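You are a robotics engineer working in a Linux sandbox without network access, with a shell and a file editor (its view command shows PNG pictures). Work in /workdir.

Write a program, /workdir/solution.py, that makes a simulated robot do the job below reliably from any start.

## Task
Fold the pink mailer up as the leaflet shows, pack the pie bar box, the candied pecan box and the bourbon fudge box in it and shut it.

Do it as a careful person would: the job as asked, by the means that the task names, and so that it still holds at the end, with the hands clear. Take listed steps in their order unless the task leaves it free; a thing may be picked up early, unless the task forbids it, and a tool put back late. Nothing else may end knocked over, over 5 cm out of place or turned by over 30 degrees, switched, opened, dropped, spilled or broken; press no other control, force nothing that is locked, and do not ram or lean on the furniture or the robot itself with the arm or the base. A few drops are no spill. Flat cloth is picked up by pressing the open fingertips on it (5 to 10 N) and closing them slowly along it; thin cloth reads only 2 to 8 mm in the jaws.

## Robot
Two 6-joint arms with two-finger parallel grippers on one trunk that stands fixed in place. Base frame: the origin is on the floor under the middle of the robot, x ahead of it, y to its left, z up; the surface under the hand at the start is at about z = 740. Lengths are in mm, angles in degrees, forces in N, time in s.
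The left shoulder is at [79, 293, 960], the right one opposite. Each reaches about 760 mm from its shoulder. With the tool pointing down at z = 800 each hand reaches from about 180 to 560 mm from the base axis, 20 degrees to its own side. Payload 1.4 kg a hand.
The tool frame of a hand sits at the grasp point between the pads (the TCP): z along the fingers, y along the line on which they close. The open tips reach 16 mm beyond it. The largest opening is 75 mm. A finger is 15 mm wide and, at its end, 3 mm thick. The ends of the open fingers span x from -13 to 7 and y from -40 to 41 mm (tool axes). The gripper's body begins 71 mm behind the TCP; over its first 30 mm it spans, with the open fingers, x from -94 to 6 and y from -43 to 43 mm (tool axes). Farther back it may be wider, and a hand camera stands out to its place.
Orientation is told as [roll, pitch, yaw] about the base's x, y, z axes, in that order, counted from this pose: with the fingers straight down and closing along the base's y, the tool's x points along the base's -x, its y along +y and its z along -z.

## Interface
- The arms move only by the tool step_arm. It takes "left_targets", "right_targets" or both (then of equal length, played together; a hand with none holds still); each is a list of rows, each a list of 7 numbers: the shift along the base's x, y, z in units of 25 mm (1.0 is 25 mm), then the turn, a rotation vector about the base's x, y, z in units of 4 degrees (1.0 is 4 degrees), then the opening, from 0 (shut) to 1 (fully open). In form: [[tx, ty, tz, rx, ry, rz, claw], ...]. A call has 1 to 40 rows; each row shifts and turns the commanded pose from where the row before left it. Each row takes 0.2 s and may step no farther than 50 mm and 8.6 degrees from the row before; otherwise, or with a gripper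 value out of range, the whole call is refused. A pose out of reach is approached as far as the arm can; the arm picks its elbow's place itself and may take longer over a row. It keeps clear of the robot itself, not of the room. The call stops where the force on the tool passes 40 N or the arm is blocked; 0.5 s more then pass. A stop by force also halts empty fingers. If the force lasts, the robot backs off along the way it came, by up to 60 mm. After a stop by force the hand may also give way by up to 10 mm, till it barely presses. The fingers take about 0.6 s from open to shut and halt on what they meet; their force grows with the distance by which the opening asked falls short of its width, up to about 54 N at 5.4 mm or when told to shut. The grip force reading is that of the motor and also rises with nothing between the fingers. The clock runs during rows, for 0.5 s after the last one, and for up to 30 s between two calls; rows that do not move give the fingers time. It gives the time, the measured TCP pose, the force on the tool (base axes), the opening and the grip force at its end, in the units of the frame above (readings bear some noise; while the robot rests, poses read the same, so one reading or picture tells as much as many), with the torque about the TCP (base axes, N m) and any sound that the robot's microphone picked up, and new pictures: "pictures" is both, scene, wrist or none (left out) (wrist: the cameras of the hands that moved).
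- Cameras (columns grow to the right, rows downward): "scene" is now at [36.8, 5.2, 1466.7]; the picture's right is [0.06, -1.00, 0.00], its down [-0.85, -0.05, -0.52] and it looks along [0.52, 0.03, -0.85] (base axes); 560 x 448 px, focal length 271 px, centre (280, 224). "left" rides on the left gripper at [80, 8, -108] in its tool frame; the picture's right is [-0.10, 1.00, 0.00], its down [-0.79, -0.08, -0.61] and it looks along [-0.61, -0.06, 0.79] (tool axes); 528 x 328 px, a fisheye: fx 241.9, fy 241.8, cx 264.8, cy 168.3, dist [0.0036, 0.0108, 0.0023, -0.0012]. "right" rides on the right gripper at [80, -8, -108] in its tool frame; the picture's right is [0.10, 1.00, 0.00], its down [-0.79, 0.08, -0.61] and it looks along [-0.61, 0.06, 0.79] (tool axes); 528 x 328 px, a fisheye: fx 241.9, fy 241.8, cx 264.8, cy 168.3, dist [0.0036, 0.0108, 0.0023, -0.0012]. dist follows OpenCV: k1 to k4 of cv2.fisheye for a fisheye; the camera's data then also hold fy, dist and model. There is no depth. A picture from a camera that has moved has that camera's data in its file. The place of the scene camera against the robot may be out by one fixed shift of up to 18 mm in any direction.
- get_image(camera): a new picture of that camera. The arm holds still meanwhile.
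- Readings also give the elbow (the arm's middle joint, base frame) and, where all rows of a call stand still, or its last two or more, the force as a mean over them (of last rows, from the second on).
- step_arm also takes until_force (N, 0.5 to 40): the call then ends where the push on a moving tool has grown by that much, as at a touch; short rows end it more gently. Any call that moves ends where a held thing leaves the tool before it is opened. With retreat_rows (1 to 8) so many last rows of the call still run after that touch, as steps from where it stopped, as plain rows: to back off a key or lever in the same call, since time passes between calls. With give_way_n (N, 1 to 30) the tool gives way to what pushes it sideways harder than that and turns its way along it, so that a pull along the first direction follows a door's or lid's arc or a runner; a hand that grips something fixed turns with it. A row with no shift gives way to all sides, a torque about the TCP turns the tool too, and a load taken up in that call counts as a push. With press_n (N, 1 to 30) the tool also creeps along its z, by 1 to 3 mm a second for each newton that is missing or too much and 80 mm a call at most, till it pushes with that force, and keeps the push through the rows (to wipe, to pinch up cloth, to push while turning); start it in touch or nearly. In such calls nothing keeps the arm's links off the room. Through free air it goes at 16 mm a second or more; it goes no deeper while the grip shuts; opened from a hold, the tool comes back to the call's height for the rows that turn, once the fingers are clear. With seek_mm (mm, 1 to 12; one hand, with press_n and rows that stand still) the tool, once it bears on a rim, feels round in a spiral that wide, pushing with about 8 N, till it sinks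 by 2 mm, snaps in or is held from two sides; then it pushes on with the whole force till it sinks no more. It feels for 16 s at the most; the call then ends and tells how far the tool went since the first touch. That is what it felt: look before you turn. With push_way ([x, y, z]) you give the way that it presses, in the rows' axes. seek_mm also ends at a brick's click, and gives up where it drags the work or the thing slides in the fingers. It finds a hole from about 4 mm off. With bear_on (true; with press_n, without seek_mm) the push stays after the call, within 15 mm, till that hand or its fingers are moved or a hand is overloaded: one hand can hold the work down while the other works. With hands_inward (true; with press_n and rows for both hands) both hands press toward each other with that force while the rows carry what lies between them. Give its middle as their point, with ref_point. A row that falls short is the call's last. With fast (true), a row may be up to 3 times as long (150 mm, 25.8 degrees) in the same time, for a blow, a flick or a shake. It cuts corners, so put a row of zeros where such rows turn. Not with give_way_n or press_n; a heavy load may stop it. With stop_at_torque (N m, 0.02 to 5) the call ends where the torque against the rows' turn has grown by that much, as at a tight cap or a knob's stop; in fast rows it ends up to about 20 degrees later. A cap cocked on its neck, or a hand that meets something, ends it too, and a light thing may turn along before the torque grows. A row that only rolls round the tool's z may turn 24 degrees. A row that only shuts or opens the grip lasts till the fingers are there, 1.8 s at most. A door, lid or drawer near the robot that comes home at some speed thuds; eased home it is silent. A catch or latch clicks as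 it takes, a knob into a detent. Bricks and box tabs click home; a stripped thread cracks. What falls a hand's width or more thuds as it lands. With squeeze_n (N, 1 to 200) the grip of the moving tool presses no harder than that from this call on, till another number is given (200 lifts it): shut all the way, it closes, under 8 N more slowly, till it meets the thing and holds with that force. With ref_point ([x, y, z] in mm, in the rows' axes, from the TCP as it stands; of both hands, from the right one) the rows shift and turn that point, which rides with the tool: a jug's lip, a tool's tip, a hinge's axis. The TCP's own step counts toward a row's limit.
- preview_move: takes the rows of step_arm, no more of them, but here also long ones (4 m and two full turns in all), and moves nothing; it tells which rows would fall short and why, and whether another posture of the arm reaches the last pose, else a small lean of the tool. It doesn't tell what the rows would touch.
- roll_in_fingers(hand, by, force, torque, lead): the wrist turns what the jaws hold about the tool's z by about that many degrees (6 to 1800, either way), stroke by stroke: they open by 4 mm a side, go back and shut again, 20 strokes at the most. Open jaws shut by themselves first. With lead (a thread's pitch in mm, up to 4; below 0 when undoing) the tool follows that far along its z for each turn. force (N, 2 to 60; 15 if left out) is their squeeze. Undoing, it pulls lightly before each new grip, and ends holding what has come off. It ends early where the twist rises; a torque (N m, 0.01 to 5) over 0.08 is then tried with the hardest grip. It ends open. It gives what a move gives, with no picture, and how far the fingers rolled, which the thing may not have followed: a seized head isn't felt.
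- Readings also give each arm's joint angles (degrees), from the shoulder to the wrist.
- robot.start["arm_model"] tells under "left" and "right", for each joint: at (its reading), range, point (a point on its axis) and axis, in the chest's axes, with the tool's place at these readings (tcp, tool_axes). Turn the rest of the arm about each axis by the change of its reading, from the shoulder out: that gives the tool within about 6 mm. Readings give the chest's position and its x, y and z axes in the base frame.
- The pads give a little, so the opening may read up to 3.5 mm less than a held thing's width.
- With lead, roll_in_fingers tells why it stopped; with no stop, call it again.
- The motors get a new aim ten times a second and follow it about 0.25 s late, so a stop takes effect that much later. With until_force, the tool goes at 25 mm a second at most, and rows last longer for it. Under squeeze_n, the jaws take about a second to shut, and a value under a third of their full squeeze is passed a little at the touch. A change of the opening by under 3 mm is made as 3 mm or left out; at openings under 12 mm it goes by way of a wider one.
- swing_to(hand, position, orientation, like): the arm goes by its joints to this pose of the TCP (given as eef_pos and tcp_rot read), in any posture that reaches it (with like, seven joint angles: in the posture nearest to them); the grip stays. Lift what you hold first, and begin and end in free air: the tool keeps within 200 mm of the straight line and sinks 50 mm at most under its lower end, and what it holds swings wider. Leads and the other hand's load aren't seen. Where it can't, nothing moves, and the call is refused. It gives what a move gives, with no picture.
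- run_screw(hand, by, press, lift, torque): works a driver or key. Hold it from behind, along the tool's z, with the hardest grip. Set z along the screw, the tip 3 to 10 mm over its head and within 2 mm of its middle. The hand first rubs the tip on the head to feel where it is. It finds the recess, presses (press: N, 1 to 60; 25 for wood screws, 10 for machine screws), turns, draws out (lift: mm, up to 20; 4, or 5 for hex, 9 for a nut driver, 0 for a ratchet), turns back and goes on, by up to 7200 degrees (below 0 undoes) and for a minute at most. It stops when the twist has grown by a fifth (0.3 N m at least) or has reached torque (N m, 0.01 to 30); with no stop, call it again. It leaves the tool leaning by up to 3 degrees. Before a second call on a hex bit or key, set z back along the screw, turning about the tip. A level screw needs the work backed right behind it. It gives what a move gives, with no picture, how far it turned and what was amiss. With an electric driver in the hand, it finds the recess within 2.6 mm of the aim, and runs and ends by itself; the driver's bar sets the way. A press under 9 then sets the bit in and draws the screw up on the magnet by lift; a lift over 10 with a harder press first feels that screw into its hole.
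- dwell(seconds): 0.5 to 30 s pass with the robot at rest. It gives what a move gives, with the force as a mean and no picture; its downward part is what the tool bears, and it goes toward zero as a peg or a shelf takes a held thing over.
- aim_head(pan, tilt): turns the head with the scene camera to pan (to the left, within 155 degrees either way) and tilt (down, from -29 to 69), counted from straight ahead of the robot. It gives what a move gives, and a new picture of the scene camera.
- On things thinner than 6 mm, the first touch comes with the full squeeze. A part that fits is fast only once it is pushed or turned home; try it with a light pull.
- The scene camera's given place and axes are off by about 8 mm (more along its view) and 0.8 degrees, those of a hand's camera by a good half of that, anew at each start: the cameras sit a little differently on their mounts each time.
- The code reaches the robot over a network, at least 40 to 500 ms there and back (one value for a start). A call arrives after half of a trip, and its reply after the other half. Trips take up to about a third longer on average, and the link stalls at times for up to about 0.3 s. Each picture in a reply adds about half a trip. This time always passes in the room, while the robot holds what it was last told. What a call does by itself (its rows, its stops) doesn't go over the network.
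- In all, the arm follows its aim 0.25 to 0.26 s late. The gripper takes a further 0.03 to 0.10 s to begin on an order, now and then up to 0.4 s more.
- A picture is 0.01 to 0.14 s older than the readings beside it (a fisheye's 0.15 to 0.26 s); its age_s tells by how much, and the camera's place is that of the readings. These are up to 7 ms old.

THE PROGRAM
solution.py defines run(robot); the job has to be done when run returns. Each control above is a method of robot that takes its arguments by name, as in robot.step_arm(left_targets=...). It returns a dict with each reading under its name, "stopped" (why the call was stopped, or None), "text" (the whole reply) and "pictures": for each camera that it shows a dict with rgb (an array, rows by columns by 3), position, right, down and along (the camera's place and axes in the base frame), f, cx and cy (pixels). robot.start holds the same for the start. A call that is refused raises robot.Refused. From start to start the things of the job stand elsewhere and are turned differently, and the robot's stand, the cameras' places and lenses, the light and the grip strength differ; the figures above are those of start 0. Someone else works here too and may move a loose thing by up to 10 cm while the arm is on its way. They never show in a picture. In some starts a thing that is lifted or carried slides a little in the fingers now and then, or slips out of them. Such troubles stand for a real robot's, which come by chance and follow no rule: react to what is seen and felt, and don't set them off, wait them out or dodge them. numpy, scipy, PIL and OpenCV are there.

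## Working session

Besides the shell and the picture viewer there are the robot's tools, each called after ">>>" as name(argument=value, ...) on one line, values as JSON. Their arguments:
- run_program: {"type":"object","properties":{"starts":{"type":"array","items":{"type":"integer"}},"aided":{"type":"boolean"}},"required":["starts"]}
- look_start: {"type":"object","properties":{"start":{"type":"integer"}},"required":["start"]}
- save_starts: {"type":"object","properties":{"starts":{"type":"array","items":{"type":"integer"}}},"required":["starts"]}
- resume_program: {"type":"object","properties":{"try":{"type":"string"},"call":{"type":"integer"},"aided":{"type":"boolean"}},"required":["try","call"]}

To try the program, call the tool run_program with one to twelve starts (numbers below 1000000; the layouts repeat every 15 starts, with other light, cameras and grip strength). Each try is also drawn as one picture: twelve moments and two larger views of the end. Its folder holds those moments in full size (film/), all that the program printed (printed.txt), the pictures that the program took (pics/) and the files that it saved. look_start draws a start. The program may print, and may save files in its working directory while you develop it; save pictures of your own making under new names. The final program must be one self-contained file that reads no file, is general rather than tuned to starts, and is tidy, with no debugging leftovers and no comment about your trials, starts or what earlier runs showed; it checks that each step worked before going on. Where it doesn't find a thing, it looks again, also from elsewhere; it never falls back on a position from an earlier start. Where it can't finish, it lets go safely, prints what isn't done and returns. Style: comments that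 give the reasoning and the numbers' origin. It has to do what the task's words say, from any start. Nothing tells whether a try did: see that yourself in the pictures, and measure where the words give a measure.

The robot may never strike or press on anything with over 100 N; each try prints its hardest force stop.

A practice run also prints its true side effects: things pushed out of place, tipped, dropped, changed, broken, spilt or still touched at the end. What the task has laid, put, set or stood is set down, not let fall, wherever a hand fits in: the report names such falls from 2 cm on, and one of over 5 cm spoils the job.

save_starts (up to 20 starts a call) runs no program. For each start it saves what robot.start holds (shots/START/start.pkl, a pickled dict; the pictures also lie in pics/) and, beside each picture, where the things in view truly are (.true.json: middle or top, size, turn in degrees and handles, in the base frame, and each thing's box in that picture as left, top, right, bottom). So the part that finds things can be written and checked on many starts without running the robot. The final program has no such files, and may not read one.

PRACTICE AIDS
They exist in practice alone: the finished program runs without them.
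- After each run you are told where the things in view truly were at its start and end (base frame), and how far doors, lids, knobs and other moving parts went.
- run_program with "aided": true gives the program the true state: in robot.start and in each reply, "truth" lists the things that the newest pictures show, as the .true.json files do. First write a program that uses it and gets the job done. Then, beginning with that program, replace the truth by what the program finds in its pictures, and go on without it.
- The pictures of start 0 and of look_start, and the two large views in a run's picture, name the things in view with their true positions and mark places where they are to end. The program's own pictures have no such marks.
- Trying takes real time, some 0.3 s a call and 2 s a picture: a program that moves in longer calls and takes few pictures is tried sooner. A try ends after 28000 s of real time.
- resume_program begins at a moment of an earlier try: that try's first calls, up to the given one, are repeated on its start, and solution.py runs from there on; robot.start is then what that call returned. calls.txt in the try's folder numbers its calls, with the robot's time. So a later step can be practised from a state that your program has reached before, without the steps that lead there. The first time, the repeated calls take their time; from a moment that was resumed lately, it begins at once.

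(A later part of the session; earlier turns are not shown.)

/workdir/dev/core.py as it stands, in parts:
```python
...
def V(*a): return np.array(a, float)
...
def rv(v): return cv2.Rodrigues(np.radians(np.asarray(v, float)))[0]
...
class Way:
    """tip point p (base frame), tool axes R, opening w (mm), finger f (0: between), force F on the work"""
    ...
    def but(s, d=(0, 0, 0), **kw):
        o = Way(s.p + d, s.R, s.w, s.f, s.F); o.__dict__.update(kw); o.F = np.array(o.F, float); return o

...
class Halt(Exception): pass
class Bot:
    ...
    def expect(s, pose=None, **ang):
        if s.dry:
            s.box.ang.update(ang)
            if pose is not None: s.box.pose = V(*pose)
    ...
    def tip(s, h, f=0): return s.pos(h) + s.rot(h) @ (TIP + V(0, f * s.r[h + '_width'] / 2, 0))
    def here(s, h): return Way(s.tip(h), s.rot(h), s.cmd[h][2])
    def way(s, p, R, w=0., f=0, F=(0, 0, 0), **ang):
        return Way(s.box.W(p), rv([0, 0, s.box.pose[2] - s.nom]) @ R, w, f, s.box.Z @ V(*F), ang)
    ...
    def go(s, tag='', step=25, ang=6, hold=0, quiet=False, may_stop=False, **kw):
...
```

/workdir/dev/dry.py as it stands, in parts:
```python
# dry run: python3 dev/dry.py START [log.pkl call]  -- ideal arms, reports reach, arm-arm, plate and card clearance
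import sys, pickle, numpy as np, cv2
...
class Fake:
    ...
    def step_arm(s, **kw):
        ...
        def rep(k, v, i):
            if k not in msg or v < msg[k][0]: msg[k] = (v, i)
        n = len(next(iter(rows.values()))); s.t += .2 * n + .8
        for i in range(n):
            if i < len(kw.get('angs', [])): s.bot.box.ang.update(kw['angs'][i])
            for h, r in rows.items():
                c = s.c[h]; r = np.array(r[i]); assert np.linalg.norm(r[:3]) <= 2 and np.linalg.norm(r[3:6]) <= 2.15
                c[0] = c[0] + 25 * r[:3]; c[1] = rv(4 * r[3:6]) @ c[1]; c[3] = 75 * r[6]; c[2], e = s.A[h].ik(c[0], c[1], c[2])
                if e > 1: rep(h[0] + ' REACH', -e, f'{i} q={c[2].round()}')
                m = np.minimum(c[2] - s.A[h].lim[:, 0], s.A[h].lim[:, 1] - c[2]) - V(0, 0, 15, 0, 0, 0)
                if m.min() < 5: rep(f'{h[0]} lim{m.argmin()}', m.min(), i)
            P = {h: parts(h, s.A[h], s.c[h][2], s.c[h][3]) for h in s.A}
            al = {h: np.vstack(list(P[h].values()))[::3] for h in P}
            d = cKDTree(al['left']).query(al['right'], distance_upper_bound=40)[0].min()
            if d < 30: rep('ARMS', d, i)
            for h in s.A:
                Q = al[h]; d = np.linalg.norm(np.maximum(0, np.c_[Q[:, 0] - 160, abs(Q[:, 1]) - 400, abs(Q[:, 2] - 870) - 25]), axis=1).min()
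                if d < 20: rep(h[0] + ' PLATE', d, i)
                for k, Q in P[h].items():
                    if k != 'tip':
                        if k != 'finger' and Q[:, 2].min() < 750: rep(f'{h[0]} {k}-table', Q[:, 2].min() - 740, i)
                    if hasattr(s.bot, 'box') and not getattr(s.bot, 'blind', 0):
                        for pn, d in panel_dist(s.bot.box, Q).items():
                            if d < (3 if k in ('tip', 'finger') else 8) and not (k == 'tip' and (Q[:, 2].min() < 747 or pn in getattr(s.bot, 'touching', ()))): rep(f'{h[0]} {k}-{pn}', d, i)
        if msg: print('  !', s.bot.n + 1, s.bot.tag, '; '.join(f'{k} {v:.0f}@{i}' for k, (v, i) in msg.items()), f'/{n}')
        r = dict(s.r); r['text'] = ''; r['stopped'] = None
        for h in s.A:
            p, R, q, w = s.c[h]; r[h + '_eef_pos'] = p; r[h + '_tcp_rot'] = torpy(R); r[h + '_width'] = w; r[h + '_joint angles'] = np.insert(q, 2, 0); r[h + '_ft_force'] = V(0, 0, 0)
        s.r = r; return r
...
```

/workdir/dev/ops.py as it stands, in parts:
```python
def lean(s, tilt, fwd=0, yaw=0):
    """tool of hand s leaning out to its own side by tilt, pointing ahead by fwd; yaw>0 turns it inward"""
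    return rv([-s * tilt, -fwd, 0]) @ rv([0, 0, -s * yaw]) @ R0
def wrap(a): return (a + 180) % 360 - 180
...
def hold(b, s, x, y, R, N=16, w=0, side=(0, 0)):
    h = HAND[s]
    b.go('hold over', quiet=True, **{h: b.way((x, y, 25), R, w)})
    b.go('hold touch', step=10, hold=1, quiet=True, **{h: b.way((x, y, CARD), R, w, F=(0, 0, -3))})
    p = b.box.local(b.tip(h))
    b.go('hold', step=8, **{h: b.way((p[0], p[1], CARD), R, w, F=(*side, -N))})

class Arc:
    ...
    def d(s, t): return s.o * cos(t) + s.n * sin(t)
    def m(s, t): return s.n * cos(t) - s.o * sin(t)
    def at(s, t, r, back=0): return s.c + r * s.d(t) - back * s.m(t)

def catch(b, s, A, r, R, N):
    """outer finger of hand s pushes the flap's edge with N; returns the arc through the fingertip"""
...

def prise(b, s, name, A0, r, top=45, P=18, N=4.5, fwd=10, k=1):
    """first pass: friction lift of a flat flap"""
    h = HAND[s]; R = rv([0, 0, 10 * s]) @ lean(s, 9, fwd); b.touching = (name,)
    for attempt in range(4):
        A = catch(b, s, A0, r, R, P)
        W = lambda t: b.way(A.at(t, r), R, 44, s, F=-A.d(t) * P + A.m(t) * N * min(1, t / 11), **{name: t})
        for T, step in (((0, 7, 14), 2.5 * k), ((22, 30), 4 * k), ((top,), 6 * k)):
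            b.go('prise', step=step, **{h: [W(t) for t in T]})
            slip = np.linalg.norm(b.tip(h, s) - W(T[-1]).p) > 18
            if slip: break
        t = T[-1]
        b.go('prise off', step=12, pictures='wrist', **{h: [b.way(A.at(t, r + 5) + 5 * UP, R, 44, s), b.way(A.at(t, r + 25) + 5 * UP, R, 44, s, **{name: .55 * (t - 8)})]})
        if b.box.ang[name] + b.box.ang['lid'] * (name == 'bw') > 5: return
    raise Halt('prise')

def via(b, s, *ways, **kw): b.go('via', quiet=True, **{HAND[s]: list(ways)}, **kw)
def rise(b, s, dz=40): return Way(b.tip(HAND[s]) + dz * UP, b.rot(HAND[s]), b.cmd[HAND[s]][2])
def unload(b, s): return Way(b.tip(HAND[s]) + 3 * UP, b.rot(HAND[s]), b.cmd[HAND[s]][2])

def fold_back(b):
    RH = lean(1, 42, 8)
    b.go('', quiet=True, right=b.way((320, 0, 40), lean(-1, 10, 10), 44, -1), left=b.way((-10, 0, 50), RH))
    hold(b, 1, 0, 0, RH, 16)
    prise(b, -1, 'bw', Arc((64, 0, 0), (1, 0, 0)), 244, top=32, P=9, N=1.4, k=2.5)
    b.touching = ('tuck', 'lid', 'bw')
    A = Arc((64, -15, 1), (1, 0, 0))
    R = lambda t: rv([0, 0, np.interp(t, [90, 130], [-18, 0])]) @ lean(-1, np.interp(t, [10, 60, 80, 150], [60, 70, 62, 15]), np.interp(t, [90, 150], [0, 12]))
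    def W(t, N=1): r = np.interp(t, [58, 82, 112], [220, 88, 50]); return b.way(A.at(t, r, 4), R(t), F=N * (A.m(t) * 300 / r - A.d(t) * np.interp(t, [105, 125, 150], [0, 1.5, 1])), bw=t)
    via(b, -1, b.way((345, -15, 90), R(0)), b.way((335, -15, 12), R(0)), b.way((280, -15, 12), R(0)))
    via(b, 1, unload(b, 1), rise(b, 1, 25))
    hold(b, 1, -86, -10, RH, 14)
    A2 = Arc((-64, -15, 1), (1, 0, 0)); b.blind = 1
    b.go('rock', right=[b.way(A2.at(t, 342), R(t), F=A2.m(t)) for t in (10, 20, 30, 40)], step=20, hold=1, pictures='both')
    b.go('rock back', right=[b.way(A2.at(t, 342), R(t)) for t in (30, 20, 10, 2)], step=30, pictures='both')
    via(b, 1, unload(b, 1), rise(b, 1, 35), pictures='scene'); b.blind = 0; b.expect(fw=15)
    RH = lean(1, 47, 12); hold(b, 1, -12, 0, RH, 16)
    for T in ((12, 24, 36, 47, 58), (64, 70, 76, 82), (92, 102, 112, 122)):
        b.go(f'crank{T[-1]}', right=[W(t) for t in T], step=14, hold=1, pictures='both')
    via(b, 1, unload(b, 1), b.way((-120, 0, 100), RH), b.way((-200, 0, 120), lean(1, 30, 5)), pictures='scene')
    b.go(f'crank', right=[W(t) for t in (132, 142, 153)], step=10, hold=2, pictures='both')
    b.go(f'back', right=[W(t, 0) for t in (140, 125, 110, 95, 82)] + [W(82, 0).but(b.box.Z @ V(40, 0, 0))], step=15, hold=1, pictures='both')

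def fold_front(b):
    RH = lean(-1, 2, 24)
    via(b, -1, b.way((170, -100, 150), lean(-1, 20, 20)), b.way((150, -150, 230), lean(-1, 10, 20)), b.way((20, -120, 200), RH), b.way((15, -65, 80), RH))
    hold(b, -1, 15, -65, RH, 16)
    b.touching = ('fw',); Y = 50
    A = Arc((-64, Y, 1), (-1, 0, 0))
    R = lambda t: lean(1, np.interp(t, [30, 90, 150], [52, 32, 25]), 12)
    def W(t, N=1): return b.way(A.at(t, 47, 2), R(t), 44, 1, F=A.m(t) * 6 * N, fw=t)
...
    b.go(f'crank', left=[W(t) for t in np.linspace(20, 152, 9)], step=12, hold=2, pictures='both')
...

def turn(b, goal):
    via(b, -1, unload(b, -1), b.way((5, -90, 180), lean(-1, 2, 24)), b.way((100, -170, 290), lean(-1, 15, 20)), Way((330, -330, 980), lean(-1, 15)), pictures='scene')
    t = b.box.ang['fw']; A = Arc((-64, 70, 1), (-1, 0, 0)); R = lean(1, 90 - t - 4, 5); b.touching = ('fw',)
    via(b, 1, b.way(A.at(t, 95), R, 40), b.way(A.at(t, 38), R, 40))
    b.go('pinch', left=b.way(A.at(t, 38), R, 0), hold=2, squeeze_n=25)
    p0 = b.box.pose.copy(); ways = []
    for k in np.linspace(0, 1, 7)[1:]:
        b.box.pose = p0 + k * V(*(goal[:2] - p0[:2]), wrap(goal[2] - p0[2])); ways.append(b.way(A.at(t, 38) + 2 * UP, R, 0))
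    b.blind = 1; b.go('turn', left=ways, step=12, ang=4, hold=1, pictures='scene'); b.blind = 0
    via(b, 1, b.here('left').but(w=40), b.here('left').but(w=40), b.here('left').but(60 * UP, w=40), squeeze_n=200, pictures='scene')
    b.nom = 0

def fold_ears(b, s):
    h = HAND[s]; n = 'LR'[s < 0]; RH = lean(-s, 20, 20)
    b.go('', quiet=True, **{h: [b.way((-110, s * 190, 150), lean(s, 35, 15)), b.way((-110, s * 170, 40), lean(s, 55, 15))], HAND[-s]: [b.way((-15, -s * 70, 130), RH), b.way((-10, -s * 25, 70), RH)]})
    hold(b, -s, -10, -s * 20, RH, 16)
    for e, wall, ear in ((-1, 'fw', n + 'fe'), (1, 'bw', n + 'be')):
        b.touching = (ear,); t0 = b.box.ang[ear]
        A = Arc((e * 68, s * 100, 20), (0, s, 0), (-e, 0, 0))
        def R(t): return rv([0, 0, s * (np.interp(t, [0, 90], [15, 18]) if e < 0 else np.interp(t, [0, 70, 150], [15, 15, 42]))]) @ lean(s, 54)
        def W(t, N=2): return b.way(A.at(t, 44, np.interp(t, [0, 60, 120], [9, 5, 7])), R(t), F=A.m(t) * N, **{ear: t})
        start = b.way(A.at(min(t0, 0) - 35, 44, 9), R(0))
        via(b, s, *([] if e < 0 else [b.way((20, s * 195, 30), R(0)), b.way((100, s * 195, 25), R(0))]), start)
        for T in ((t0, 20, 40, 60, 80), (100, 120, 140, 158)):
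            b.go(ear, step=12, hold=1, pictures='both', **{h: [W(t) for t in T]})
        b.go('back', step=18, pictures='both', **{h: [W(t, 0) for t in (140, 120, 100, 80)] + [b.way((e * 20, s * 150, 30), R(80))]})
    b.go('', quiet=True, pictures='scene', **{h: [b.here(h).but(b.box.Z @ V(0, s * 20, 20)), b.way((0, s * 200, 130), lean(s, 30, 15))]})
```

```bash
cd /workdir && python3 - <<'E'
s=open('dev/ops.py').read()
a=s.index('def fold_back'); c=s.index('def fold_front')
s=s[:a]+'''def fold_back(b):
    RH = lean(1, 25, 8)
    b.go('', quiet=True, right=b.way((320, 0, 40), lean(-1, 10, 10), 44, -1), left=b.way((-86, -10, 50), RH))
    hold(b, 1, -86, -10, RH, 17, side=(-2, 0)); b.blind = 1
    prise(b, -1, 'fw', Arc((-64, 0, 0), (1, 0, 0)), 372, ((0, 4, 8), (14, 20), (26,)), P=7, N=1.2, step=6)
    A = Arc((64, -15, 1), (1, 0, 0)); A2 = Arc((-64, -15, 1), (1, 0, 0))
    R = lambda t: rv([0, 0, np.interp(t, [90, 130], [-18, 0])]) @ lean(-1, np.interp(t, [10, 60, 80, 150], [60, 70, 62, 15]), np.interp(t, [90, 150], [0, 12]))
    def W(t, N=1): r = np.interp(t, [58, 82, 112], [220, 88, 50]); return b.way(A.at(t, r, 4), R(t), F=N * (A.m(t) * 300 / r - A.d(t) * np.interp(t, [105, 125, 150], [0, 1.5, 1])), bw=t)
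    via(b, -1, b.way((345, -15, 110), R(0)), b.way((335, -15, 10), R(0)), b.way((280, -15, 10), R(0)))
    b.go('rock', right=[b.way(A2.at(t, 340), R(t), F=A2.m(t)) for t in (10, 20, 30, 40, 48)], step=20, hold=1, pictures='both')
    b.go('rock back', right=[b.way(A2.at(t, 340), R(t)) for t in (36, 24, 12, 2)], step=30, pictures='both')
    via(b, 1, unload(b, 1), rise(b, 1, 45), pictures='scene'); b.blind = 0; b.expect(fw=18)
    b.touching = ('tuck', 'lid', 'bw')
    RH = lean(1, 45, 12); hold(b, 1, -12, 0, RH, 16)
    for T in ((12, 24, 36, 47, 58), (64, 70, 76, 82), (92, 102, 112, 122)):
        b.go(f'crank{T[-1]}', right=[W(t) for t in T], step=14, hold=1, pictures='both')
    via(b, 1, unload(b, 1), b.way((-120, 0, 100), RH), b.way((-200, 0, 120), lean(1, 30, 5)), pictures='scene')
    b.go(f'crank', right=[W(t) for t in (132, 142, 153)], step=10, hold=2, pictures='both')
    b.go(f'back', right=[W(t, 0) for t in (140, 125, 110, 95, 79)] + [W(79, 0).but(b.box.Z @ V(40, 0, 0))], step=15, hold=1, pictures='both')

'''+s[c:]
a=s.index('def prise('); c=s.index('def via')
s=s[:a]+'''def prise(b, s, name, A0, r, stages, P, N, step, fwd=10):
    """first pass: friction lift of a flat flap"""
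    h = HAND[s]; R = rv([0, 0, 10 * s]) @ lean(s, 9, fwd); b.touching = (name,)
    for attempt in range(4):
        A = catch(b, s, A0, r, R, P)
        W = lambda t: b.way(A.at(t, r), R, 44, s, F=-A.d(t) * P + A.m(t) * N * min(1, t / 8))
        for k, T in enumerate(stages):
            b.go('prise', step=step * (1 + k * .7), **{h: [W(t) for t in T]})
            slip = np.linalg.norm(b.tip(h, s) - W(T[-1]).p) > 18
            if slip: break
        t = T[-1]
        b.go('prise off', step=12, pictures='both', **{h: [b.way(A.at(t, r + 5) + 5 * UP, R, 44, s), b.way(A.at(t, r + 25) + 5 * UP, R, 44, s)]})
        if b.dry or b.box.ang[name] > 3: return
    raise Halt('prise')

'''+s[c:]
s=s.replace("b.box.pose = p0 + k * V(*(goal[:2] - p0[:2]), wrap(goal[2] - p0[2]))","b.box.pose = p0 + k * V(*(goal[:2] - p0[:2]) * k, wrap(goal[2] - p0[2]))")
s=s.replace("RH = lean(-s, 20, 20)","RH = lean(-s, 20, 28)")
open('dev/ops.py','w').write(s)
E
cat > dev/e14.py <<'E'
def job(b):
    b.nom = -90
    fold_back(b); fold_front(b); turn(b, V(450, 30, -8)); fold_ears(b, 1)
    via(b, -1, unload(b, -1), rise(b, -1, 110)); fold_ears(b, -1)
E
./mk e14 10 26 9
```

```text
  ! 21 via r body-table 9@13 /17
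  ! 28 crank58 r finger-tuck 0@7 /18
  ! 35 hold over r PLATE 16@2 /3
  ! 36 hold touch r PLATE 16@0 /4
  ! 37 hold r PLATE 17@0 /1
  ! 38 via r PLATE 17@0 /9
  ! 39 crank r PLATE 17@0; l finger-fw 0@2; ARMS 24@17 /20
  ! 40 back ARMS 29@0; r PLATE 17@0 /12
  ! 41 via r PLATE 10@2 /27
  ! 43 pinch l finger-fw 1@0 /3
  ! 50 via l finger-Lfe 0@2 /3
  ! 51 Lfe l finger-Lfe 0@2 /12
  ! 52 Lfe l finger-Lfe 1@7 /9
  ! 54 via l REACH -224@9 q=[  0. 118.   2.  88.  36.  11.]; l lim2 -15@6; l finger-Lbe 1@8; l finger-Lout 0@8; l finger-Ltop 0@8; l finger-Lin 0@8; l body-table -154@9; l body-Lin 0@8; l cam-table -48@9; l cam-Lin 1@9; l wrist-table -115@9
  ! 55 Lbe l REACH -218@0 q=[ -0. 118.   2.  88.  36.  10.]; l lim2 -15@0; l body-table -154@11; l cam-table -50@4; l cam-Lin 0@11; l wrist-table -115@4; l arm-table -11@11; l wrist-Lin 1@10 /12
  ! 56 Lbe l REACH -299@8 q=[  9. 118.   2.  88.  53.  56.]; l lim2 -15@0; l body-table -156@8; l cam-table -52@8; l cam-Lin 0@0; l wrist-table -115@0; l wrist-Lin 0@4; l arm-table -11@8; l cam-Ltop 0@3; l arm-Lin 0@8; l cam-Lout 0@6; l bod
  ! 57 back l REACH -285@0 q=[  8. 118.   2.  88.  51.  50.]; l lim2 -15@0; l body-table -155@4; l body-Lin 3@1; l cam-table -50@0; l cam-base 2@0; l cam-Lfe 0@1; l cam-Lout 0@2; l wrist-table -115@9; l wrist-Ltop 3@0; l wrist-Lin 0@2; l ar
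  ! 58  l REACH -323@6 q=[ -3. 118.   2.  88.  57.  -9.]; l lim2 -15@0; l body-table -165@6; l cam-table -64@6; l wrist-table -115@1; l arm-table -11@6 /7
  ! 59 via l body-table -165@0; l cam-table -64@0; l wrist-table -115@0; l arm-table -11@0 /6
  ! 60  l REACH -374@8 q=[ 19. 118.   2.  88.  74.  15.]; l lim2 -15@0; l body-table -167@4; l cam-table -66@13; l wrist-table -115@13; l arm-table -11@13; l wrist-Lin 0@3; l arm-Lin 0@4; l body-Lin 4@3; l wrist-Lout 0@7; l wrist-Ltop 0@5; 
  ! 61 hold over l REACH -324@0 q=[ 27. 118.   2.  88.  80.  21.]; l lim2 -15@0; l body-table -163@1; l body-base 6@0; l cam-table -66@1; l wrist-table -115@1; l wrist-base 0@0; l wrist-bw 0@0; l wrist-lid 7@0; l wrist-Lbe 4@0; l wrist-Lout
  ! 62 hold touch l REACH -305@0 q=[ 27. 118.   2.  88.  80.  21.]; l lim2 -15@0; l body-table -163@3; l body-base 6@0; l cam-table -66@3; l wrist-table -115@3; l wrist-base 0@0; l wrist-bw 0@0; l wrist-lid 8@0; l wrist-Lbe 8@0; l wrist-Lou
  ! 63 hold l REACH -296@0 q=[ 27. 118.   2.  88.  80.  21.]; l lim2 -15@0; l body-table -163@0; l body-base 6@0; l cam-table -66@0; l wrist-table -115@0; l wrist-base 0@0; l wrist-bw 0@0; l wrist-lid 8@0; l wrist-Lbe 8@0; l wrist-Lout 7@0;
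  ! 64 via l body-table -163@0; l body-base 6@0; l cam-table -66@0; l wrist-table -115@0; l wrist-base 0@0; l wrist-bw 0@0; l wrist-lid 8@0; l wrist-Lbe 8@0; l wrist-Lout 7@0; l arm-table -11@0; l arm-base 0@0; l arm-fw 2@0; l arm-Lfe 0@0; 
  ! 65 Rfe l body-table -163@0; l body-base 6@0; l cam-table -66@0; l wrist-table -115@0; l wrist-base 0@0; l wrist-bw 0@0; l wrist-lid 8@0; l wrist-Lbe 8@0; l wrist-Lout 7@0; l arm-table -11@0; l arm-base 0@0; l arm-fw 2@0; l arm-Lfe 0@0; 
  ! 66 Rfe l body-table -163@0; l body-base 6@0; l cam-table -66@0; l wrist-table -115@0; l wrist-base 0@0; l wrist-bw 0@0; l wrist-lid 8@0; l wrist-Lbe 8@0; l wrist-Lout 7@0; l arm-table -11@0; l arm-base 0@0; l arm-fw 2@0; l arm-Lfe 0@0; 
  ! 67 back l body-table -163@0; l body-base 6@0; l cam-table -66@0; l wrist-table -115@0; l wrist-base 0@0; l wrist-bw 0@0; l wrist-lid 8@0; l wrist-Lbe 8@0; l wrist-Lout 7@0; l arm-table -11@0; l arm-base 0@0; l arm-fw 2@0; l arm-Lfe 0@0 
  ! 68 via l body-table -163@0; l body-base 6@0; l cam-table -66@0; l wrist-table -115@0; l wrist-base 0@0; l wrist-bw 0@0; l wrist-lid 8@0; l wrist-Lbe 8@0; l wrist-Lout 7@0; l arm-table -11@0; l arm-base 0@0; l arm-fw 2@0; l arm-Lfe 0@0 /
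  ! 69 Rbe l body-table -163@0; l body-base 6@0; l cam-table -66@0; l wrist-table -115@0; l wrist-base 0@0; l wrist-bw 0@0; l wrist-lid 8@0; l wrist-Lbe 8@0; l wrist-Lout 7@0; l arm-table -11@0; l arm-base 0@0; l arm-fw 2@0; l arm-Lfe 0@0; 
  ! 70 Rbe l body-table -163@0; l body-base 6@0; l cam-table -66@0; l wrist-table -115@0; l wrist-base 0@0; l wrist-bw 0@0; l wrist-lid 8@0; l wrist-Lbe 8@0; l wrist-Lout 7@0; l arm-table -11@0; l arm-base 0@0; l arm-fw 2@0; l arm-Lfe 0@0; 
  ! 71 back l body-table -163@0; l body-base 6@0; l cam-table -66@0; l wrist-table -115@0; l wrist-base 0@0; l wrist-bw 0@0; l wrist-lid 8@0; l wrist-Lbe 8@0; l wrist-Lout 7@0; l arm-table -11@0; l arm-base 0@0; l arm-fw 2@0; l arm-Lfe 0@0;
  ! 72  l body-table -163@0; l body-base 6@0; l cam-table -66@0; l wrist-table -115@0; l wrist-base 0@0; l wrist-bw 0@0; l wrist-lid 8@0; l wrist-Lbe 8@0; l wrist-Lout 7@0; l arm-table -11@0; l arm-base 0@0; l arm-fw 2@0; l arm-Lfe 0@0 /7
time 157
```

```bash
cd /workdir && python3 - <<'E'
s=open('dev/dry.py').read()
s=s.replace("        r = dict(s.r); r['text'] = ''","        if any('REACH' in k and v < -8 for k, (v, i) in msg.items()): sys.exit()\n        r = dict(s.r); r['text'] = ''")
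s=s.replace("if m.min() < 5: rep(f'{h[0]} lim{m.argmin()}', m.min(), i)","if m.min() < 5: rep(f'{h[0]} lim{m.argmin()}={s.c[h][2][m.argmin()] // 20 * 20:.0f}', m.min(), i)")
s=s.replace("if msg: print(","new = {k: v for k, v in msg.items() if s.last.get(k, (99,))[0] > v[0] + .5}; s.last = msg\n        if new: print(").replace("for k, (v, i) in msg.items()), f'/{n}')","for k, (v, i) in new.items()), f'/{n}')").replace("s.t = 0","s.t = 0; s.last = {}")
s=s.replace("if d < (3 if k in ('tip', 'finger') else 8) and not (k == 'tip' and (Q[:, 2].min() < 747 or pn in getattr(s.bot, 'touching', ()))):","if d < (3 if k in ('tip', 'finger') else 8) and not (k == 'tip' and Q[:, 2].min() < 747 or k in ('tip', 'finger') and pn in getattr(s.bot, 'touching', ())):")
open('dev/dry.py','w').write(s)
s=open('dev/ops.py').read()
a=s.index('def turn('); c=s.index('def fold_ears')
s=s[:a]+'''def carry(b, s, goal):
    h = HAND[s]; t = b.box.ang['fw']; A = Arc((-64, 62 * s, 1), (-1, 0, 0)); b.nom = -90; R = lean(1, 90 - t - 2, 5 if s > 0 else 8); b.touching = ('fw',)
    via(b, s, b.way(A.at(t, 115), R, 40), b.way(A.at(t, 38), R, 40))
    b.go('pinch', hold=2, squeeze_n=25, **{h: b.way(A.at(t, 38), R, 0)})
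    p0 = b.box.pose.copy(); ways = []
    for k in np.linspace(0, 1, 7)[1:]:
        b.box.pose = p0 + k * V(*(goal[:2] - p0[:2]), wrap(goal[2] - p0[2])); ways.append(b.way(A.at(t, 38) + 2 * UP, R, 0))
    b.blind = 1; b.go('turn', step=12, ang=4, hold=1, pictures='scene', **{h: ways}); b.blind = 0
    via(b, s, b.here(h).but(w=40), b.here(h).but(w=40), b.way(A.at(t, 115), R, 40), Way((330, s * 260, 900), lean(s, 15)), squeeze_n=200, pictures='scene')
    b.nom = 0

def turn(b):
    via(b, -1, unload(b, -1), b.way((5, -75, 180), lean(-1, 2, 24)), b.way((100, -170, 310), lean(-1, 15, 20)), Way((330, -330, 980), lean(-1, 15)), pictures='scene')
    carry(b, 1, V(400, 30, -22)); carry(b, -1, V(430, 0, 0))

'''+s[c:]
s=s.replace("(np.interp(t, [0, 90], [15, 18]) if e < 0 else np.interp(t, [0, 70, 150], [15, 15, 42]))","(15 if e < 0 else np.interp(t, [0, 70, 150], [22, 22, 40]))")
s=s.replace("b.way((20, s * 195, 30), R(0)), b.way((100, s * 195, 25), R(0))","b.way((20, s * 180, 30), R(0)), b.way((92, s * 175, 22), R(0))")
open('dev/ops.py','w').write(s)
E
sed -i 's/turn(b, V(450, 30, -8))/turn(b)/' dev/e14.py; ./mk e14 10 26 9
```

```text
  ! 21 via r body-table 9@13 /17
  ! 35 hold over r PLATE 16@2 /3
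  ! 39 crank ARMS 24@17 /20
  ! 41 via r PLATE 13@2 /28
  ! 60 Lbe l body-Lfe 5@7; l body-Lwing 2@7 /9
  ! 74 Rbe r body-Rfe 5@7; r body-Rwing 2@7 /9
time 170
```

>>> resume_program(try="026_start10", call=9, aided=true)

```text
start 10: the program ran to its end; ended at 82 s after 32 calls; force stops 0; side effects: pie box front is still touched; picture: runs/028_start10/film.png
truly, at the start (base frame, mm): pink mailer middle [403.0, 2.0, 741.0], turned -95.0 degrees; pie bar box middle [452.0, 451.0, 750.0], turned -39.0 degrees; pink mailer inside top [407.0, 2.0, 743.0], turned -95.0 degrees; candied pecan box middle [526.0, 282.0, 750.0], turned -170.0 degrees; bourbon fudge box middle [488.0, -385.0, 750.0], turned -78.0 degrees; pink mailer left front ear middle [320.0, 139.0, 741.0], turned to -0.0 degrees (shut 90.0, open 0.0); pink mailer left inner wall middle [421.0, 206.0, 741.0], turned to 0.0 degrees (shut 90.0, open 0.0); pink mailer left wall top middle [418.0, 171.0, 741.0], turned to 0.0 degrees (shut 90.0, open 0.0); pink mailer left outer wall middle [415.0, 137.0, 741.0], turned to 0.0 degrees (shut 90.0, open 0.0); pink mailer right front ear middle [297.0, -117.0, 741.0], turned to -0.0 degrees (shut 90.0, open 0.0); pink mailer front wall middle [308.0, 11.0, 741.0], turned to 0.0 degrees (shut 90.0, open 0.0); pink mailer left back ear middle [508.0, 122.0, 741.0], turned to 0.0 degrees (shut 90.0, open 0.0); pink mailer right outer wall middle [390.0, -132.0, 741.0], turned to 0.0 degrees (shut 90.0, open 0.0); pink mailer right wall top middle [387.0, -167.0, 741.0], turned to 0.0 degrees (shut 90.0, open 0.0); pink mailer right inner wall middle [384.0, -201.0, 741.0], turned to 0.0 degrees (shut 90.0, open 0.0); pink mailer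 back wall middle [498.0, -7.0, 741.0], turned to -0.0 degrees (shut 90.0, open 0.0)
truly, at the end (base frame, mm): pink mailer middle [394.0, 24.0, 742.0], turned -178.0 degrees; pie bar box middle [452.0, 451.0, 750.0], turned -39.0 degrees; pink mailer inside top [394.0, 20.0, 743.0], turned -178.0 degrees; candied pecan box middle [526.0, 282.0, 750.0], turned -170.0 degrees; bourbon fudge box middle [488.0, -385.0, 750.0], turned -78.0 degrees; pink mailer front wall middle [390.0, 119.0, 741.0], turned to 0.4 degrees (shut 90.0, open 0.0); pink mailer right front ear middle [262.0, 113.0, 742.0], turned to 0.4 degrees (shut 90.0, open 0.0); pink mailer left front ear middle [519.0, 123.0, 742.0], turned to 0.3 degrees (shut 90.0, open 0.0); pink mailer right outer wall middle [259.0, 18.0, 742.0], turned to 0.1 degrees (shut 90.0, open 0.0); pink mailer left outer wall middle [529.0, 30.0, 742.0], turned to 0.1 degrees (shut 90.0, open 0.0); pink mailer right wall top middle [224.0, 17.0, 742.0], turned to 0.1 degrees (shut 90.0, open 0.0); pink mailer back wall middle [398.0, -72.0, 742.0], turned to -1.0 degrees (shut 90.0, open 0.0); pink mailer tuck flap middle [406.0, -256.0, 742.0], turned to 0.7 degrees (shut 90.0, open 0.0); pink mailer left wall top middle [564.0, 31.0, 742.0], turned to -0.2 degrees (shut 90.0, open 0.0); pink mailer lid middle [402.0, -165.0, 742.0], turned to 0.5 degrees (shut 90.0, open 0.0); pink mailer right inner wall middle [190.0, 15.0, 742.0], turned to -0.0 degrees (shut 90.0, open 0.0)
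truly, parts that move: pink mailer left front ear turns from 90 (shut) to 0 (open) degrees: -0 at the start, -0 to 0.3 on the way, 0.3 at the end; pink mailer left inner wall turns from 90 (shut) to 0 (open) degrees: 0 at the start, 0 to 0.2 on the way, 0.2 at the end; pink mailer left wall top turns from 90 (shut) to 0 (open) degrees: 0 at the start, -0.2 to 0 on the way, -0.2 at the end; pink mailer left outer wall turns from 90 (shut) to 0 (open) degrees: 0 at the start, 0 to 0.7 on the way, 0.1 at the end; pink mailer right front ear turns from 90 (shut) to 0 (open) degrees: -0 at the start, -0 to 0.4 on the way, 0.4 at the end; pink mailer front wall turns from 90 (shut) to 0 (open) degrees: 0 at the start, 0 to 11.7 on the way, 0.4 at the end; pink mailer left back ear turns from 90 (shut) to 0 (open) degrees: 0 at the start, 0 to 0.2 on the way, 0.2 at the end; pink mailer right outer wall turns from 90 (shut) to 0 (open) degrees: 0 at the start, 0 to 0.8 on the way, 0.1 at the end
13 hold l[-91,-12,1]F[-0,-1,17] M394,24,-88 
15 edge touch r[298,-1,4]F[-3,-0,7] M394,24,-88 
16 edge push r[283,-1,4]F[0,-8,9] M394,24,-88 
   z0 2.0 off -2.7 dz -1.4
17 prise r[278,0,57]F[-0,-5,-2] M394,24,-88,t1 bw=6 lid=6
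18 prise r[256,0,132]F[-1,-4,-1] M394,24,-88,t7 bw=11 fw=7 lid=11 tuck=3
19 prise r[229,4,169]F[-1,-0,-1] M394,24,-88 
20 prise off r[268,3,185]F[-2,-0,-2] M394,24,-88 
22 edge touch r[298,-1,4]F[-0,1,6] M394,24,-88 
23 edge push r[288,-1,3]F[-1,-9,13] M394,24,-88 
   z0 1.7 off 2.2 dz -1.6
24 prise r[279,0,58]F[0,-5,-1] M394,24,-88,t2 bw=5 fw=2 lid=6
25 prise r[258,1,133]F[-0,-3,-2] M394,25,-88,t8 bw=10 fw=8 lid=10 tuck=3
26 prise r[241,1,169]F[-0,-3,-1] M394,25,-88,t12 bw=13 fw=12 lid=12 tuck=3
27 prise off r[273,2,184]F[0,1,-1] M394,24,-88,t1 
29 edge touch r[299,0,4]F[-2,-0,8] M394,24,-88,t1 
30 edge push r[285,-1,3]F[-0,-8,10] M394,24,-88,t1 
   z0 1.9 off -0.9 dz -1.5
31 prise r[278,1,57]F[-0,-5,-2] M394,24,-88,t1 bw=6 lid=6
32 prise r[256,1,132]F[0,-3,-1] M394,24,-88,t7 bw=11 fw=7 lid=11 tuck=3
33 prise r[239,0,168]F[-0,-3,-1] M394,25,-88,t11 bw=13 fw=11 lid=13 tuck=4
34 prise off r[268,1,185]F[2,0,-1] M394,24,-88 
36 edge touch r[298,-2,4]F[-1,-1,6] M394,24,-88 
37 edge push r[283,-3,4]F[3,-8,10] M394,24,-88 
   z0 1.9 off -2.9 dz -0.9
38 prise r[278,-1,57]F[-0,-5,-2] M394,24,-88,t1 bw=6 lid=6
39 prise r[255,-1,132]F[-1,-4,-1] M394,24,-88,t6 bw=11 fw=6 lid=12 tuck=3
40 prise r[238,-2,169]F[-1,-3,-1] M394,25,-88,t11 bw=13 fw=11 lid=13 tuck=4
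41 prise off r[267,3,185]F[1,0,-3] M394,24,-88 
HALT prise
```

```bash
cd /workdir && python3 - <<'E'
s=open('dev/ops.py').read()
a=s.index("    prise(b, -1, 'fw', Arc((-64, 0, 0)"); c=s.index("    via(b, 1, unload(b, 1), rise(b, 1, 45)")
s=s[:a]+'''    R1 = lambda tilt: rv([0, 0, -10]) @ lean(-1, tilt, 10)
    A2 = catch(b, -1, Arc((-64, 0, 0), (1, 0, 0)), 372, R1(9), 7)
    W2 = lambda t, tilt, r=372, P=7: b.way(A2.at(t, r), R1(tilt), 44, -1, F=-A2.d(t) * P + A2.m(t) * 1.2 * min(1, t / 8))
    b.go('prise', step=7, right=[W2(0, 9), W2(4, 9), W2(8, 14)])
    b.go('under', step=7, ang=4, right=[W2(11, 35), W2(13, 55, 368, 5), W2(15, 58, 348, 0)], pictures='both')
    b.go('rock', right=[W2(t, 58, r, 0) for t, r in ((25, 346), (35, 344), (44, 343), (52, 342))], step=20, hold=1, pictures='both')
    b.go('rock back', right=[W2(t, 58, r, 0) for t, r in ((38, 346), (24, 350), (14, 352), (12, 400))], step=30, pictures='both')
    A = Arc((64, -15, 1), (1, 0, 0))
    R = lambda t: rv([0, 0, np.interp(t, [90, 130], [-18, 0])]) @ lean(-1, np.interp(t, [10, 60, 80, 150], [58, 70, 62, 15]), np.interp(t, [90, 150], [0, 12]))
    def W(t, N=1): r = np.interp(t, [58, 82, 112], [220, 88, 50]); return b.way(A.at(t, r, 4), R(t), F=N * (A.m(t) * 300 / r - A.d(t) * np.interp(t, [105, 125, 150], [0, 1.5, 1])), bw=t)
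    via(b, -1, b.way((335, -15, 30), R(0)), b.way((320, -15, 14), R(0)), b.way((278, -15, 14), R(0)))
'''+s[c:]
open('dev/ops.py','w').write(s)
E
./mk e14 10 26 9
```

```text
  ! 33 hold over r PLATE 16@2 /3
  ! 37 crank ARMS 24@17 /20
  ! 39 via r PLATE 13@2 /28
  ! 58 Lbe l body-Lfe 5@7; l body-Lwing 2@7 /9
  ! 72 Rbe r body-Rfe 5@7; r body-Rwing 2@7 /9
time 166
```

>>> resume_program(try="026_start10", call=9, aided=true)

```text
start 10: the program ran to its end; ended at 102 s after 31 calls; force stops 0; side effects: none; picture: runs/029_start10/film.png
truly, at the start (base frame, mm): pink mailer middle [403.0, 2.0, 741.0], turned -95.0 degrees; pie bar box middle [452.0, 451.0, 750.0], turned -39.0 degrees; pink mailer inside top [407.0, 2.0, 743.0], turned -95.0 degrees; candied pecan box middle [526.0, 282.0, 750.0], turned -170.0 degrees; bourbon fudge box middle [488.0, -385.0, 750.0], turned -78.0 degrees; pink mailer left front ear middle [320.0, 139.0, 741.0], turned to -0.0 degrees (shut 90.0, open 0.0); pink mailer left inner wall middle [421.0, 206.0, 741.0], turned to 0.0 degrees (shut 90.0, open 0.0); pink mailer left wall top middle [418.0, 171.0, 741.0], turned to 0.0 degrees (shut 90.0, open 0.0); pink mailer left outer wall middle [415.0, 137.0, 741.0], turned to 0.0 degrees (shut 90.0, open 0.0); pink mailer right front ear middle [297.0, -117.0, 741.0], turned to -0.0 degrees (shut 90.0, open 0.0); pink mailer front wall middle [308.0, 11.0, 741.0], turned to 0.0 degrees (shut 90.0, open 0.0); pink mailer left back ear middle [508.0, 122.0, 741.0], turned to 0.0 degrees (shut 90.0, open 0.0); pink mailer right outer wall middle [390.0, -132.0, 741.0], turned to 0.0 degrees (shut 90.0, open 0.0); pink mailer right wall top middle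 [387.0, -167.0, 741.0], turned to 0.0 degrees (shut 90.0, open 0.0); pink mailer right inner wall middle [384.0, -201.0, 741.0], turned to 0.0 degrees (shut 90.0, open 0.0); pink mailer back wall middle [498.0, -7.0, 741.0], turned to -0.0 degrees (shut 90.0, open 0.0)
truly, at the end (base frame, mm): pink mailer middle [395.0, 21.0, 741.0], turned -178.0 degrees; pie bar box middle [452.0, 451.0, 750.0], turned -39.0 degrees; pink mailer inside top [395.0, 17.0, 743.0], turned -178.0 degrees; candied pecan box middle [544.0, 292.0, 750.0], turned -168.0 degrees; bourbon fudge box middle [488.0, -385.0, 750.0], turned -78.0 degrees; pink mailer left front ear middle [520.0, 120.0, 742.0], turned to 0.0 degrees (shut 90.0, open 0.0); pink mailer front wall middle [392.0, 116.0, 742.0], turned to 0.1 degrees (shut 90.0, open 0.0); pink mailer left outer wall middle [530.0, 26.0, 742.0], turned to 0.0 degrees (shut 90.0, open 0.0); pink mailer left wall top middle [565.0, 27.0, 742.0], turned to -0.1 degrees (shut 90.0, open 0.0); pink mailer left inner wall middle [599.0, 28.0, 742.0], turned to 0.1 degrees (shut 90.0, open 0.0); pink mailer right front ear middle [263.0, 110.0, 742.0], turned to 0.1 degrees (shut 90.0, open 0.0); pink mailer tuck flap middle [406.0, -259.0, 742.0], turned to 0.7 degrees (shut 90.0, open 0.0); pink mailer left back ear middle [527.0, -69.0, 742.0], turned to 0.1 degrees (shut 90.0, open 0.0); pink mailer right outer wall middle [260.0, 16.0, 742.0], turned to 0.0 degrees (shut 90.0, open 0.0); pink mailer back wall middle [399.0, -75.0, 742.0], turned to 0.0 degrees (shut 90.0, open 0.0); pink mailer right lid wing middle [287.0, -174.0, 742.0], turned to 0.1 degrees (shut 90.0, open 0.0)
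truly, parts that move: pink mailer left front ear turns from 90 (shut) to 0 (open) degrees: -0 at the start, -0 to -0 on the way, 0 at the end; pink mailer left inner wall turns from 90 (shut) to 0 (open) degrees: 0 at the start, 0 to 0.2 on the way, 0.1 at the end; pink mailer left wall top turns from 90 (shut) to 0 (open) degrees: 0 at the start, -0.1 to 0 on the way, -0.1 at the end; pink mailer left outer wall turns from 90 (shut) to 0 (open) degrees: 0 at the start, 0 to 0 on the way, 0 at the end; pink mailer right front ear turns from 90 (shut) to 0 (open) degrees: -0 at the start, -0 to 0.1 on the way, 0.1 at the end; pink mailer front wall turns from 90 (shut) to 0 (open) degrees: 0 at the start, 0 to 0.8 on the way, 0.1 at the end; pink mailer left back ear turns from 90 (shut) to 0 (open) degrees: 0 at the start, 0 to 0.2 on the way, 0.1 at the end; pink mailer right outer wall turns from 90 (shut) to 0 (open) degrees: 0 at the start, 0 to 0.1 on the way, 0 at the end
13 hold l[-91,-12,1]F[1,-2,16] M394,24,-88 
15 edge touch r[298,0,4]F[-3,-1,7] M394,24,-88 
16 edge push r[285,-1,3]F[2,-7,10] M394,24,-88 
   z0 1.9 off -1.0 dz -1.4
17 prise r[280,1,60]F[-3,-4,2] M394,24,-88,t1 bw=6 lid=7
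18 under r[260,-1,113]F[2,-2,-1] M394,24,-88 
19 rock r[133,-2,292]F[0,0,-2] M394,24,-88 
20 rock back r[313,-0,108]F[-3,3,1] M394,24,-88 
25 hold l[-17,-5,2]F[2,3,18] M395,21,-88 
26 crank58 r[183,-15,187]F[-0,-1,-0] M395,21,-88 
27 crank82 r[78,-18,94]F[-2,-1,1] M395,21,-88 
28 crank122 r[37,-15,50]F[-2,-0,-0] M395,21,-88 
30 crank r[22,-18,27]F[1,-0,-1] M395,21,-88 
31 back r[129,-15,103]F[-0,0,-2] M395,21,-88 
35 hold r[22,-71,5]F[-1,0,22] M395,21,-88 
37 crank l[-1,48,35]F[-4,2,1] M395,21,-88 
38 back l[-51,50,111]F[1,1,-2] M395,21,-88 
40 via l[-158,81,62]F[0,-0,5] M395,21,-88  left hand out of reach, approached as far as the arm can: row 10 (row 10: joint 4 at its end (1 is at the shoulder); short by 8.0  stopped in row 11 (left hand): the arm was blocked (forearm on something outside); the commanded pose is now the measured one
HALT via
```

```bash
cd /workdir && python3 - <<'E'
s=open('dev/ops.py').read()
a=s.index("def fold_back"); c=s.index("def fold_front")
s=s[:a]+'''def need(b, name, lo):
    if not b.dry and b.box.ang[name] < lo: raise Halt('need ' + name)

def fold_tuck(b):
    RH = lean(1, 25, 8)
    b.go('', quiet=True, right=b.way((320, 0, 40), lean(-1, 10, 10), 44, -1), left=b.way((100, -10, 50), RH))
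    hold(b, 1, 102, -10, RH, 17, side=(-3, 0)); b.blind = 1
    prise(b, -1, 'lid', Arc((127, 0, 0), (1, 0, 0)), 181, ((0, 5, 10), (16, 23)), P=9, N=1.7, step=5)
    b.blind = 0; b.touching = ('tuck',)
    A = Arc((251, 0, 1), (1, 0, 0))
    R = lambda t: lean(-1, np.interp(t, [30, 90, 165], [52, 35, 20]), 8)
    def W(t, N=1): return b.way(A.at(t, 42, 2), R(t), 44, -1, F=N * (A.m(t) * 6 - A.d(t) * np.interp(t, [100, 120, 150], [0, 2, 1])), tuck=t)
    via(b, -1, b.way((335, 0, 40), R(0), 44, -1), b.way((325, 0, 2), R(0), 44, -1), b.way((295, 0, 2), R(0), 44, -1))
    via(b, 1, unload(b, 1), rise(b, 1, 25))
    RH = lean(1, 42, 10); hold(b, 1, 205, 0, RH, 16)
    b.go('tuck', right=[W(t) for t in np.linspace(15, 112, 7)], step=12, hold=1, pictures='both'); need(b, 'tuck', 80)
    via(b, 1, unload(b, 1), b.way((150, 0, 30), RH), b.way((-86, -10, 40), lean(1, 25, 8)))
    b.go('tuck', right=[W(t) for t in (125, 140, 155, 168)], step=10, hold=2, pictures='both')
    b.go('back', right=[W(t, 0) for t in (150, 125, 100)] + [b.way((268, 0, 45), R(90), 44, -1, tuck=84), b.way((285, 0, 90), R(90), 44, -1)], step=15, hold=1, pictures='both')

def fold_back(b):
    RH = lean(1, 25, 8); hold(b, 1, -86, -10, RH, 15)
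    b.touching = ('tuck', 'lid', 'bw')
    A = Arc((64, -15, 1), (1, 0, 0)); A2 = Arc((-64, -15, 1), (1, 0, 0))
    R = lambda t: rv([0, 0, np.interp(t, [90, 130], [-18, 0])]) @ lean(-1, np.interp(t, [10, 45, 80, 150], [58, 72, 62, 15]), np.interp(t, [90, 150], [0, 12]))
    def W(t, N=1): r = np.interp(t, [58, 82, 112], [165, 88, 50]); return b.way(A.at(t, r, 4), R(t), F=N * (A.m(t) * 300 / r - A.d(t) * np.interp(t, [105, 125, 150], [0, 1.5, 1])), bw=t)
    via(b, -1, b.way((290, -15, 40), R(0)), b.way((275, -15, 2), R(0)), b.way((245, -15, 2), R(0))); b.blind = 1
    b.go('rock', right=[b.way(A2.at(t, r), R(t), F=A2.m(t)) for t, r in ((2, 300), (5, 294), (10, 290), (20, 288), (30, 287), (40, 286), (50, 285))], step=12, hold=1, pictures='both'); need(b, 'fw', 20)
    b.go('rock back', right=[b.way(A2.at(t, 290), R(t)) for t in (36, 24, 12, 4)], step=30, pictures='both')
    via(b, 1, unload(b, 1), rise(b, 1, 45), pictures='scene'); b.blind = 0; b.expect(fw=18)
    RH = lean(1, 45, 12); hold(b, 1, -12, 0, RH, 16)
    for T in ((12, 24, 36, 47, 58), (64, 70, 76, 82), (92, 102, 112, 120)):
        b.go(f'crank{T[-1]}', right=[W(t) for t in T], step=14, hold=1, pictures='both'); need(b, 'bw', T[-1] - 30)
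    via(b, 1, unload(b, 1), b.way((-120, 0, 65), lean(1, 52, 12)), b.way((-200, 0, 120), lean(1, 30, 5)), pictures='scene')
    b.go(f'crank', right=[W(t) for t in (132, 142, 153)], step=10, hold=2, pictures='both')
    b.go(f'back', right=[W(t, 0) for t in (140, 125, 110, 95, 79)] + [W(79, 0).but(b.box.Z @ V(40, 0, 0))], step=15, hold=1, pictures='both')

'''+s[c:]
s=s.replace("b.box.ang[name] > 3: return","b.box.ang[name] > 2.5: return")
s=s.replace("def carry(b, s, goal):\n","def carry(b, s, goal):\n    need(b, 'fw', 60)\n")
open('dev/ops.py','w').write(s)
E
sed -i 's/fold_back(b); fold_front/fold_tuck(b); fold_back(b); fold_front/' dev/e14.py; ./mk e14 10 26 9
```

```text
  ! 25 tuck ARMS 11@11 /13
  ! 26 via ARMS 9@0 /14
  ! 32 via r body-table 4@6 /9
  ! 42 via l body-tuck 8@1 /10
  ! 45 via r body-tuck 0@23 /24
  ! 46 hold over r PLATE 16@2 /3
  ! 50 crank ARMS 24@17 /20
  ! 52 via r PLATE 13@2; r body-tuck 0@4 /28
  ! 61  r body-tuck 7@11 /14
  ! 71 Lbe l body-Lfe 5@7; l body-Lwing 2@7 /9
  ! 74 via r body-tuck 5@4 /6
  ! 75  l body-tuck 7@11 /14
  ! 85 Rbe r body-Rfe 5@7; r body-Rwing 2@7 /9
time 193
```

```bash
cd /workdir && python3 - <<'E'
s=open('dev/ops.py').read()
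s=s.replace("np.interp(t, [30, 90, 165], [52, 35, 20]), 8)","np.interp(t, [30, 112, 165], [52, 40, 20]), 8)").replace("RH = lean(1, 42, 10); hold(b, 1, 205, 0, RH, 16)","RH = lean(1, 48, 10); hold(b, 1, 203, 0, RH, 16)")
s=s.replace("np.interp(t, [10, 45, 80, 150], [58, 72, 62, 15])","np.interp(t, [5, 30, 80, 150], [52, 72, 62, 15])")
s=s.replace("RH = lean(-1, 2, 24)","RH = lean(-1, 0, 22)").replace("b.way((20, -120, 200), RH), b.way((15, -65, 80), RH))","b.way((5, -130, 200), RH), b.way((3, -90, 120), RH), b.way((3, -72, 60), RH))").replace("hold(b, -1, 15, -65, RH, 16)","hold(b, -1, 3, -72, RH, 17)").replace("Y = 50","Y = 62")
s=s.replace("b.way((5, -75, 180), lean(-1, 2, 24))","b.way((0, -80, 100), lean(-1, 0, 18)), b.way((0, -110, 220), lean(-1, 0, 12))").replace("b.way((100, -170, 310), lean(-1, 15, 20)), Way((330, -330, 980)","b.way((100, -110, 310), lean(-1, 15, 10)), Way((330, -330, 1000)")
s=s.replace("HAND[-s]: [b.way((-15, -s * 70, 130), RH), b.way((-10, -s * 25, 70), RH)]","HAND[-s]: [b.way((-35, -s * 70, 130), RH), b.way((-15, -s * 25, 70), RH)]")
open('dev/ops.py','w').write(s)
E
sed -i 's/rise(b, -1, 110))/b.way((-35, -50, 120), lean(-1, 20, 28)))/' dev/e14.py; ./mk e14 10 26 9
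```

```text
  ! 25 tuck ARMS 25@11 /13
  ! 26 via ARMS 23@0 /14
  ! 42 via l body-tuck 8@1 /10
  ! 45 via r body-tuck 0@23; r PLATE 14@25 /26
  ! 46 hold over r PLATE 12@0 /2
  ! 50 crank ARMS 9@17 /20
  ! 52 via r body-tuck 2@3; r lim3=80 1@26 /27
  ! 57 via r lim3=80 5@0 /19
  ! 71 Lbe l body-Lfe 5@7; l body-Lwing 2@7 /9
  ! 85 Rbe r body-Rfe 5@7; r body-Rwing 2@7 /9
time 192
```

```bash
cd /workdir && python3 - <<'E'
s=open('dev/ops.py').read()
a=s.index("def fold_front"); c=s.index("def carry")
s=s[:a]+'''def fold_front(b):
    RH = lean(-1, -4, 18)
    via(b, -1, b.way((170, -100, 150), lean(-1, 20, 15)), b.way((150, -130, 250), lean(-1, 10, 10)), b.way((-5, -130, 230), lean(-1, 0, 10)), b.way((-5, -90, 120), RH), b.way((0, -72, 60), RH))
    hold(b, -1, 0, -72, RH, 17)
    b.touching = ('fw',); Y = 62
    A = Arc((-64, Y, 1), (-1, 0, 0))
    R = lambda t: lean(1, np.interp(t, [30, 118, 150], [52, 38, 22]), 10)
    def W(t, N=1): return b.way(A.at(t, 47, 2), R(t), 44, 1, F=N * (A.m(t) * 6 - A.d(t) * np.interp(t, [100, 120, 150], [0, 2, 1])), fw=t)
    via(b, 1, b.way((-150, Y, 40), R(0), 44, 1), b.way((-142, Y, 3), R(0), 44, 1), b.way((-116, Y, 3), R(0), 44, 1))
    b.go(f'crank', left=[W(t) for t in np.linspace(20, 120, 7)], step=12, hold=1, pictures='both'); need(b, 'fw', 90)
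    via(b, -1, unload(b, -1), b.way((-3, -85, 70), RH), b.way((-3, -135, 130), lean(-1, -4, 10)), b.way((20, -150, 250), lean(-1, 5, 8)), b.way((150, -130, 290), lean(-1, 15, 10)), b.way((300, -70, 200), lean(-1, 15, 10)))
    b.go(f'crank', left=[W(t) for t in (132, 143, 153)], step=10, hold=2, pictures='both')
    b.go(f'back', left=[W(t, 0) for t in (140, 120, 100, 80)] + [b.way((-70, Y, 100), R(90), 44, 1, fw=79)], step=15, hold=1, pictures='both')

'''+s[c:]
a=s.index("    via(b, -1, unload(b, -1), b.way((0, -80, 100)"); c=s.index("    carry(b, 1,")
s=s[:a]+"    via(b, -1, Way((350, -340, 900), lean(-1, 15, 10)))\n"+s[c:]
open('dev/ops.py','w').write(s)
E
./mk e14 10 26 9
```

```text
  ! 25 tuck ARMS 25@11 /13
  ! 26 via ARMS 23@0 /14
  ! 42 via l body-tuck 8@1 /10
  ! 46 hold over r PLATE 19@1 /2
  ! 50 crank ARMS 16@13; r body-fw 4@11; r body-Rfe 5@11 /15
  ! 51 via r PLATE 12@2 /27
  ! 73 Lbe l body-Lfe 5@7; l body-Lwing 2@7 /9
  ! 87 Rbe r body-Rfe 5@7; r body-Rwing 2@7 /9
time 195
```

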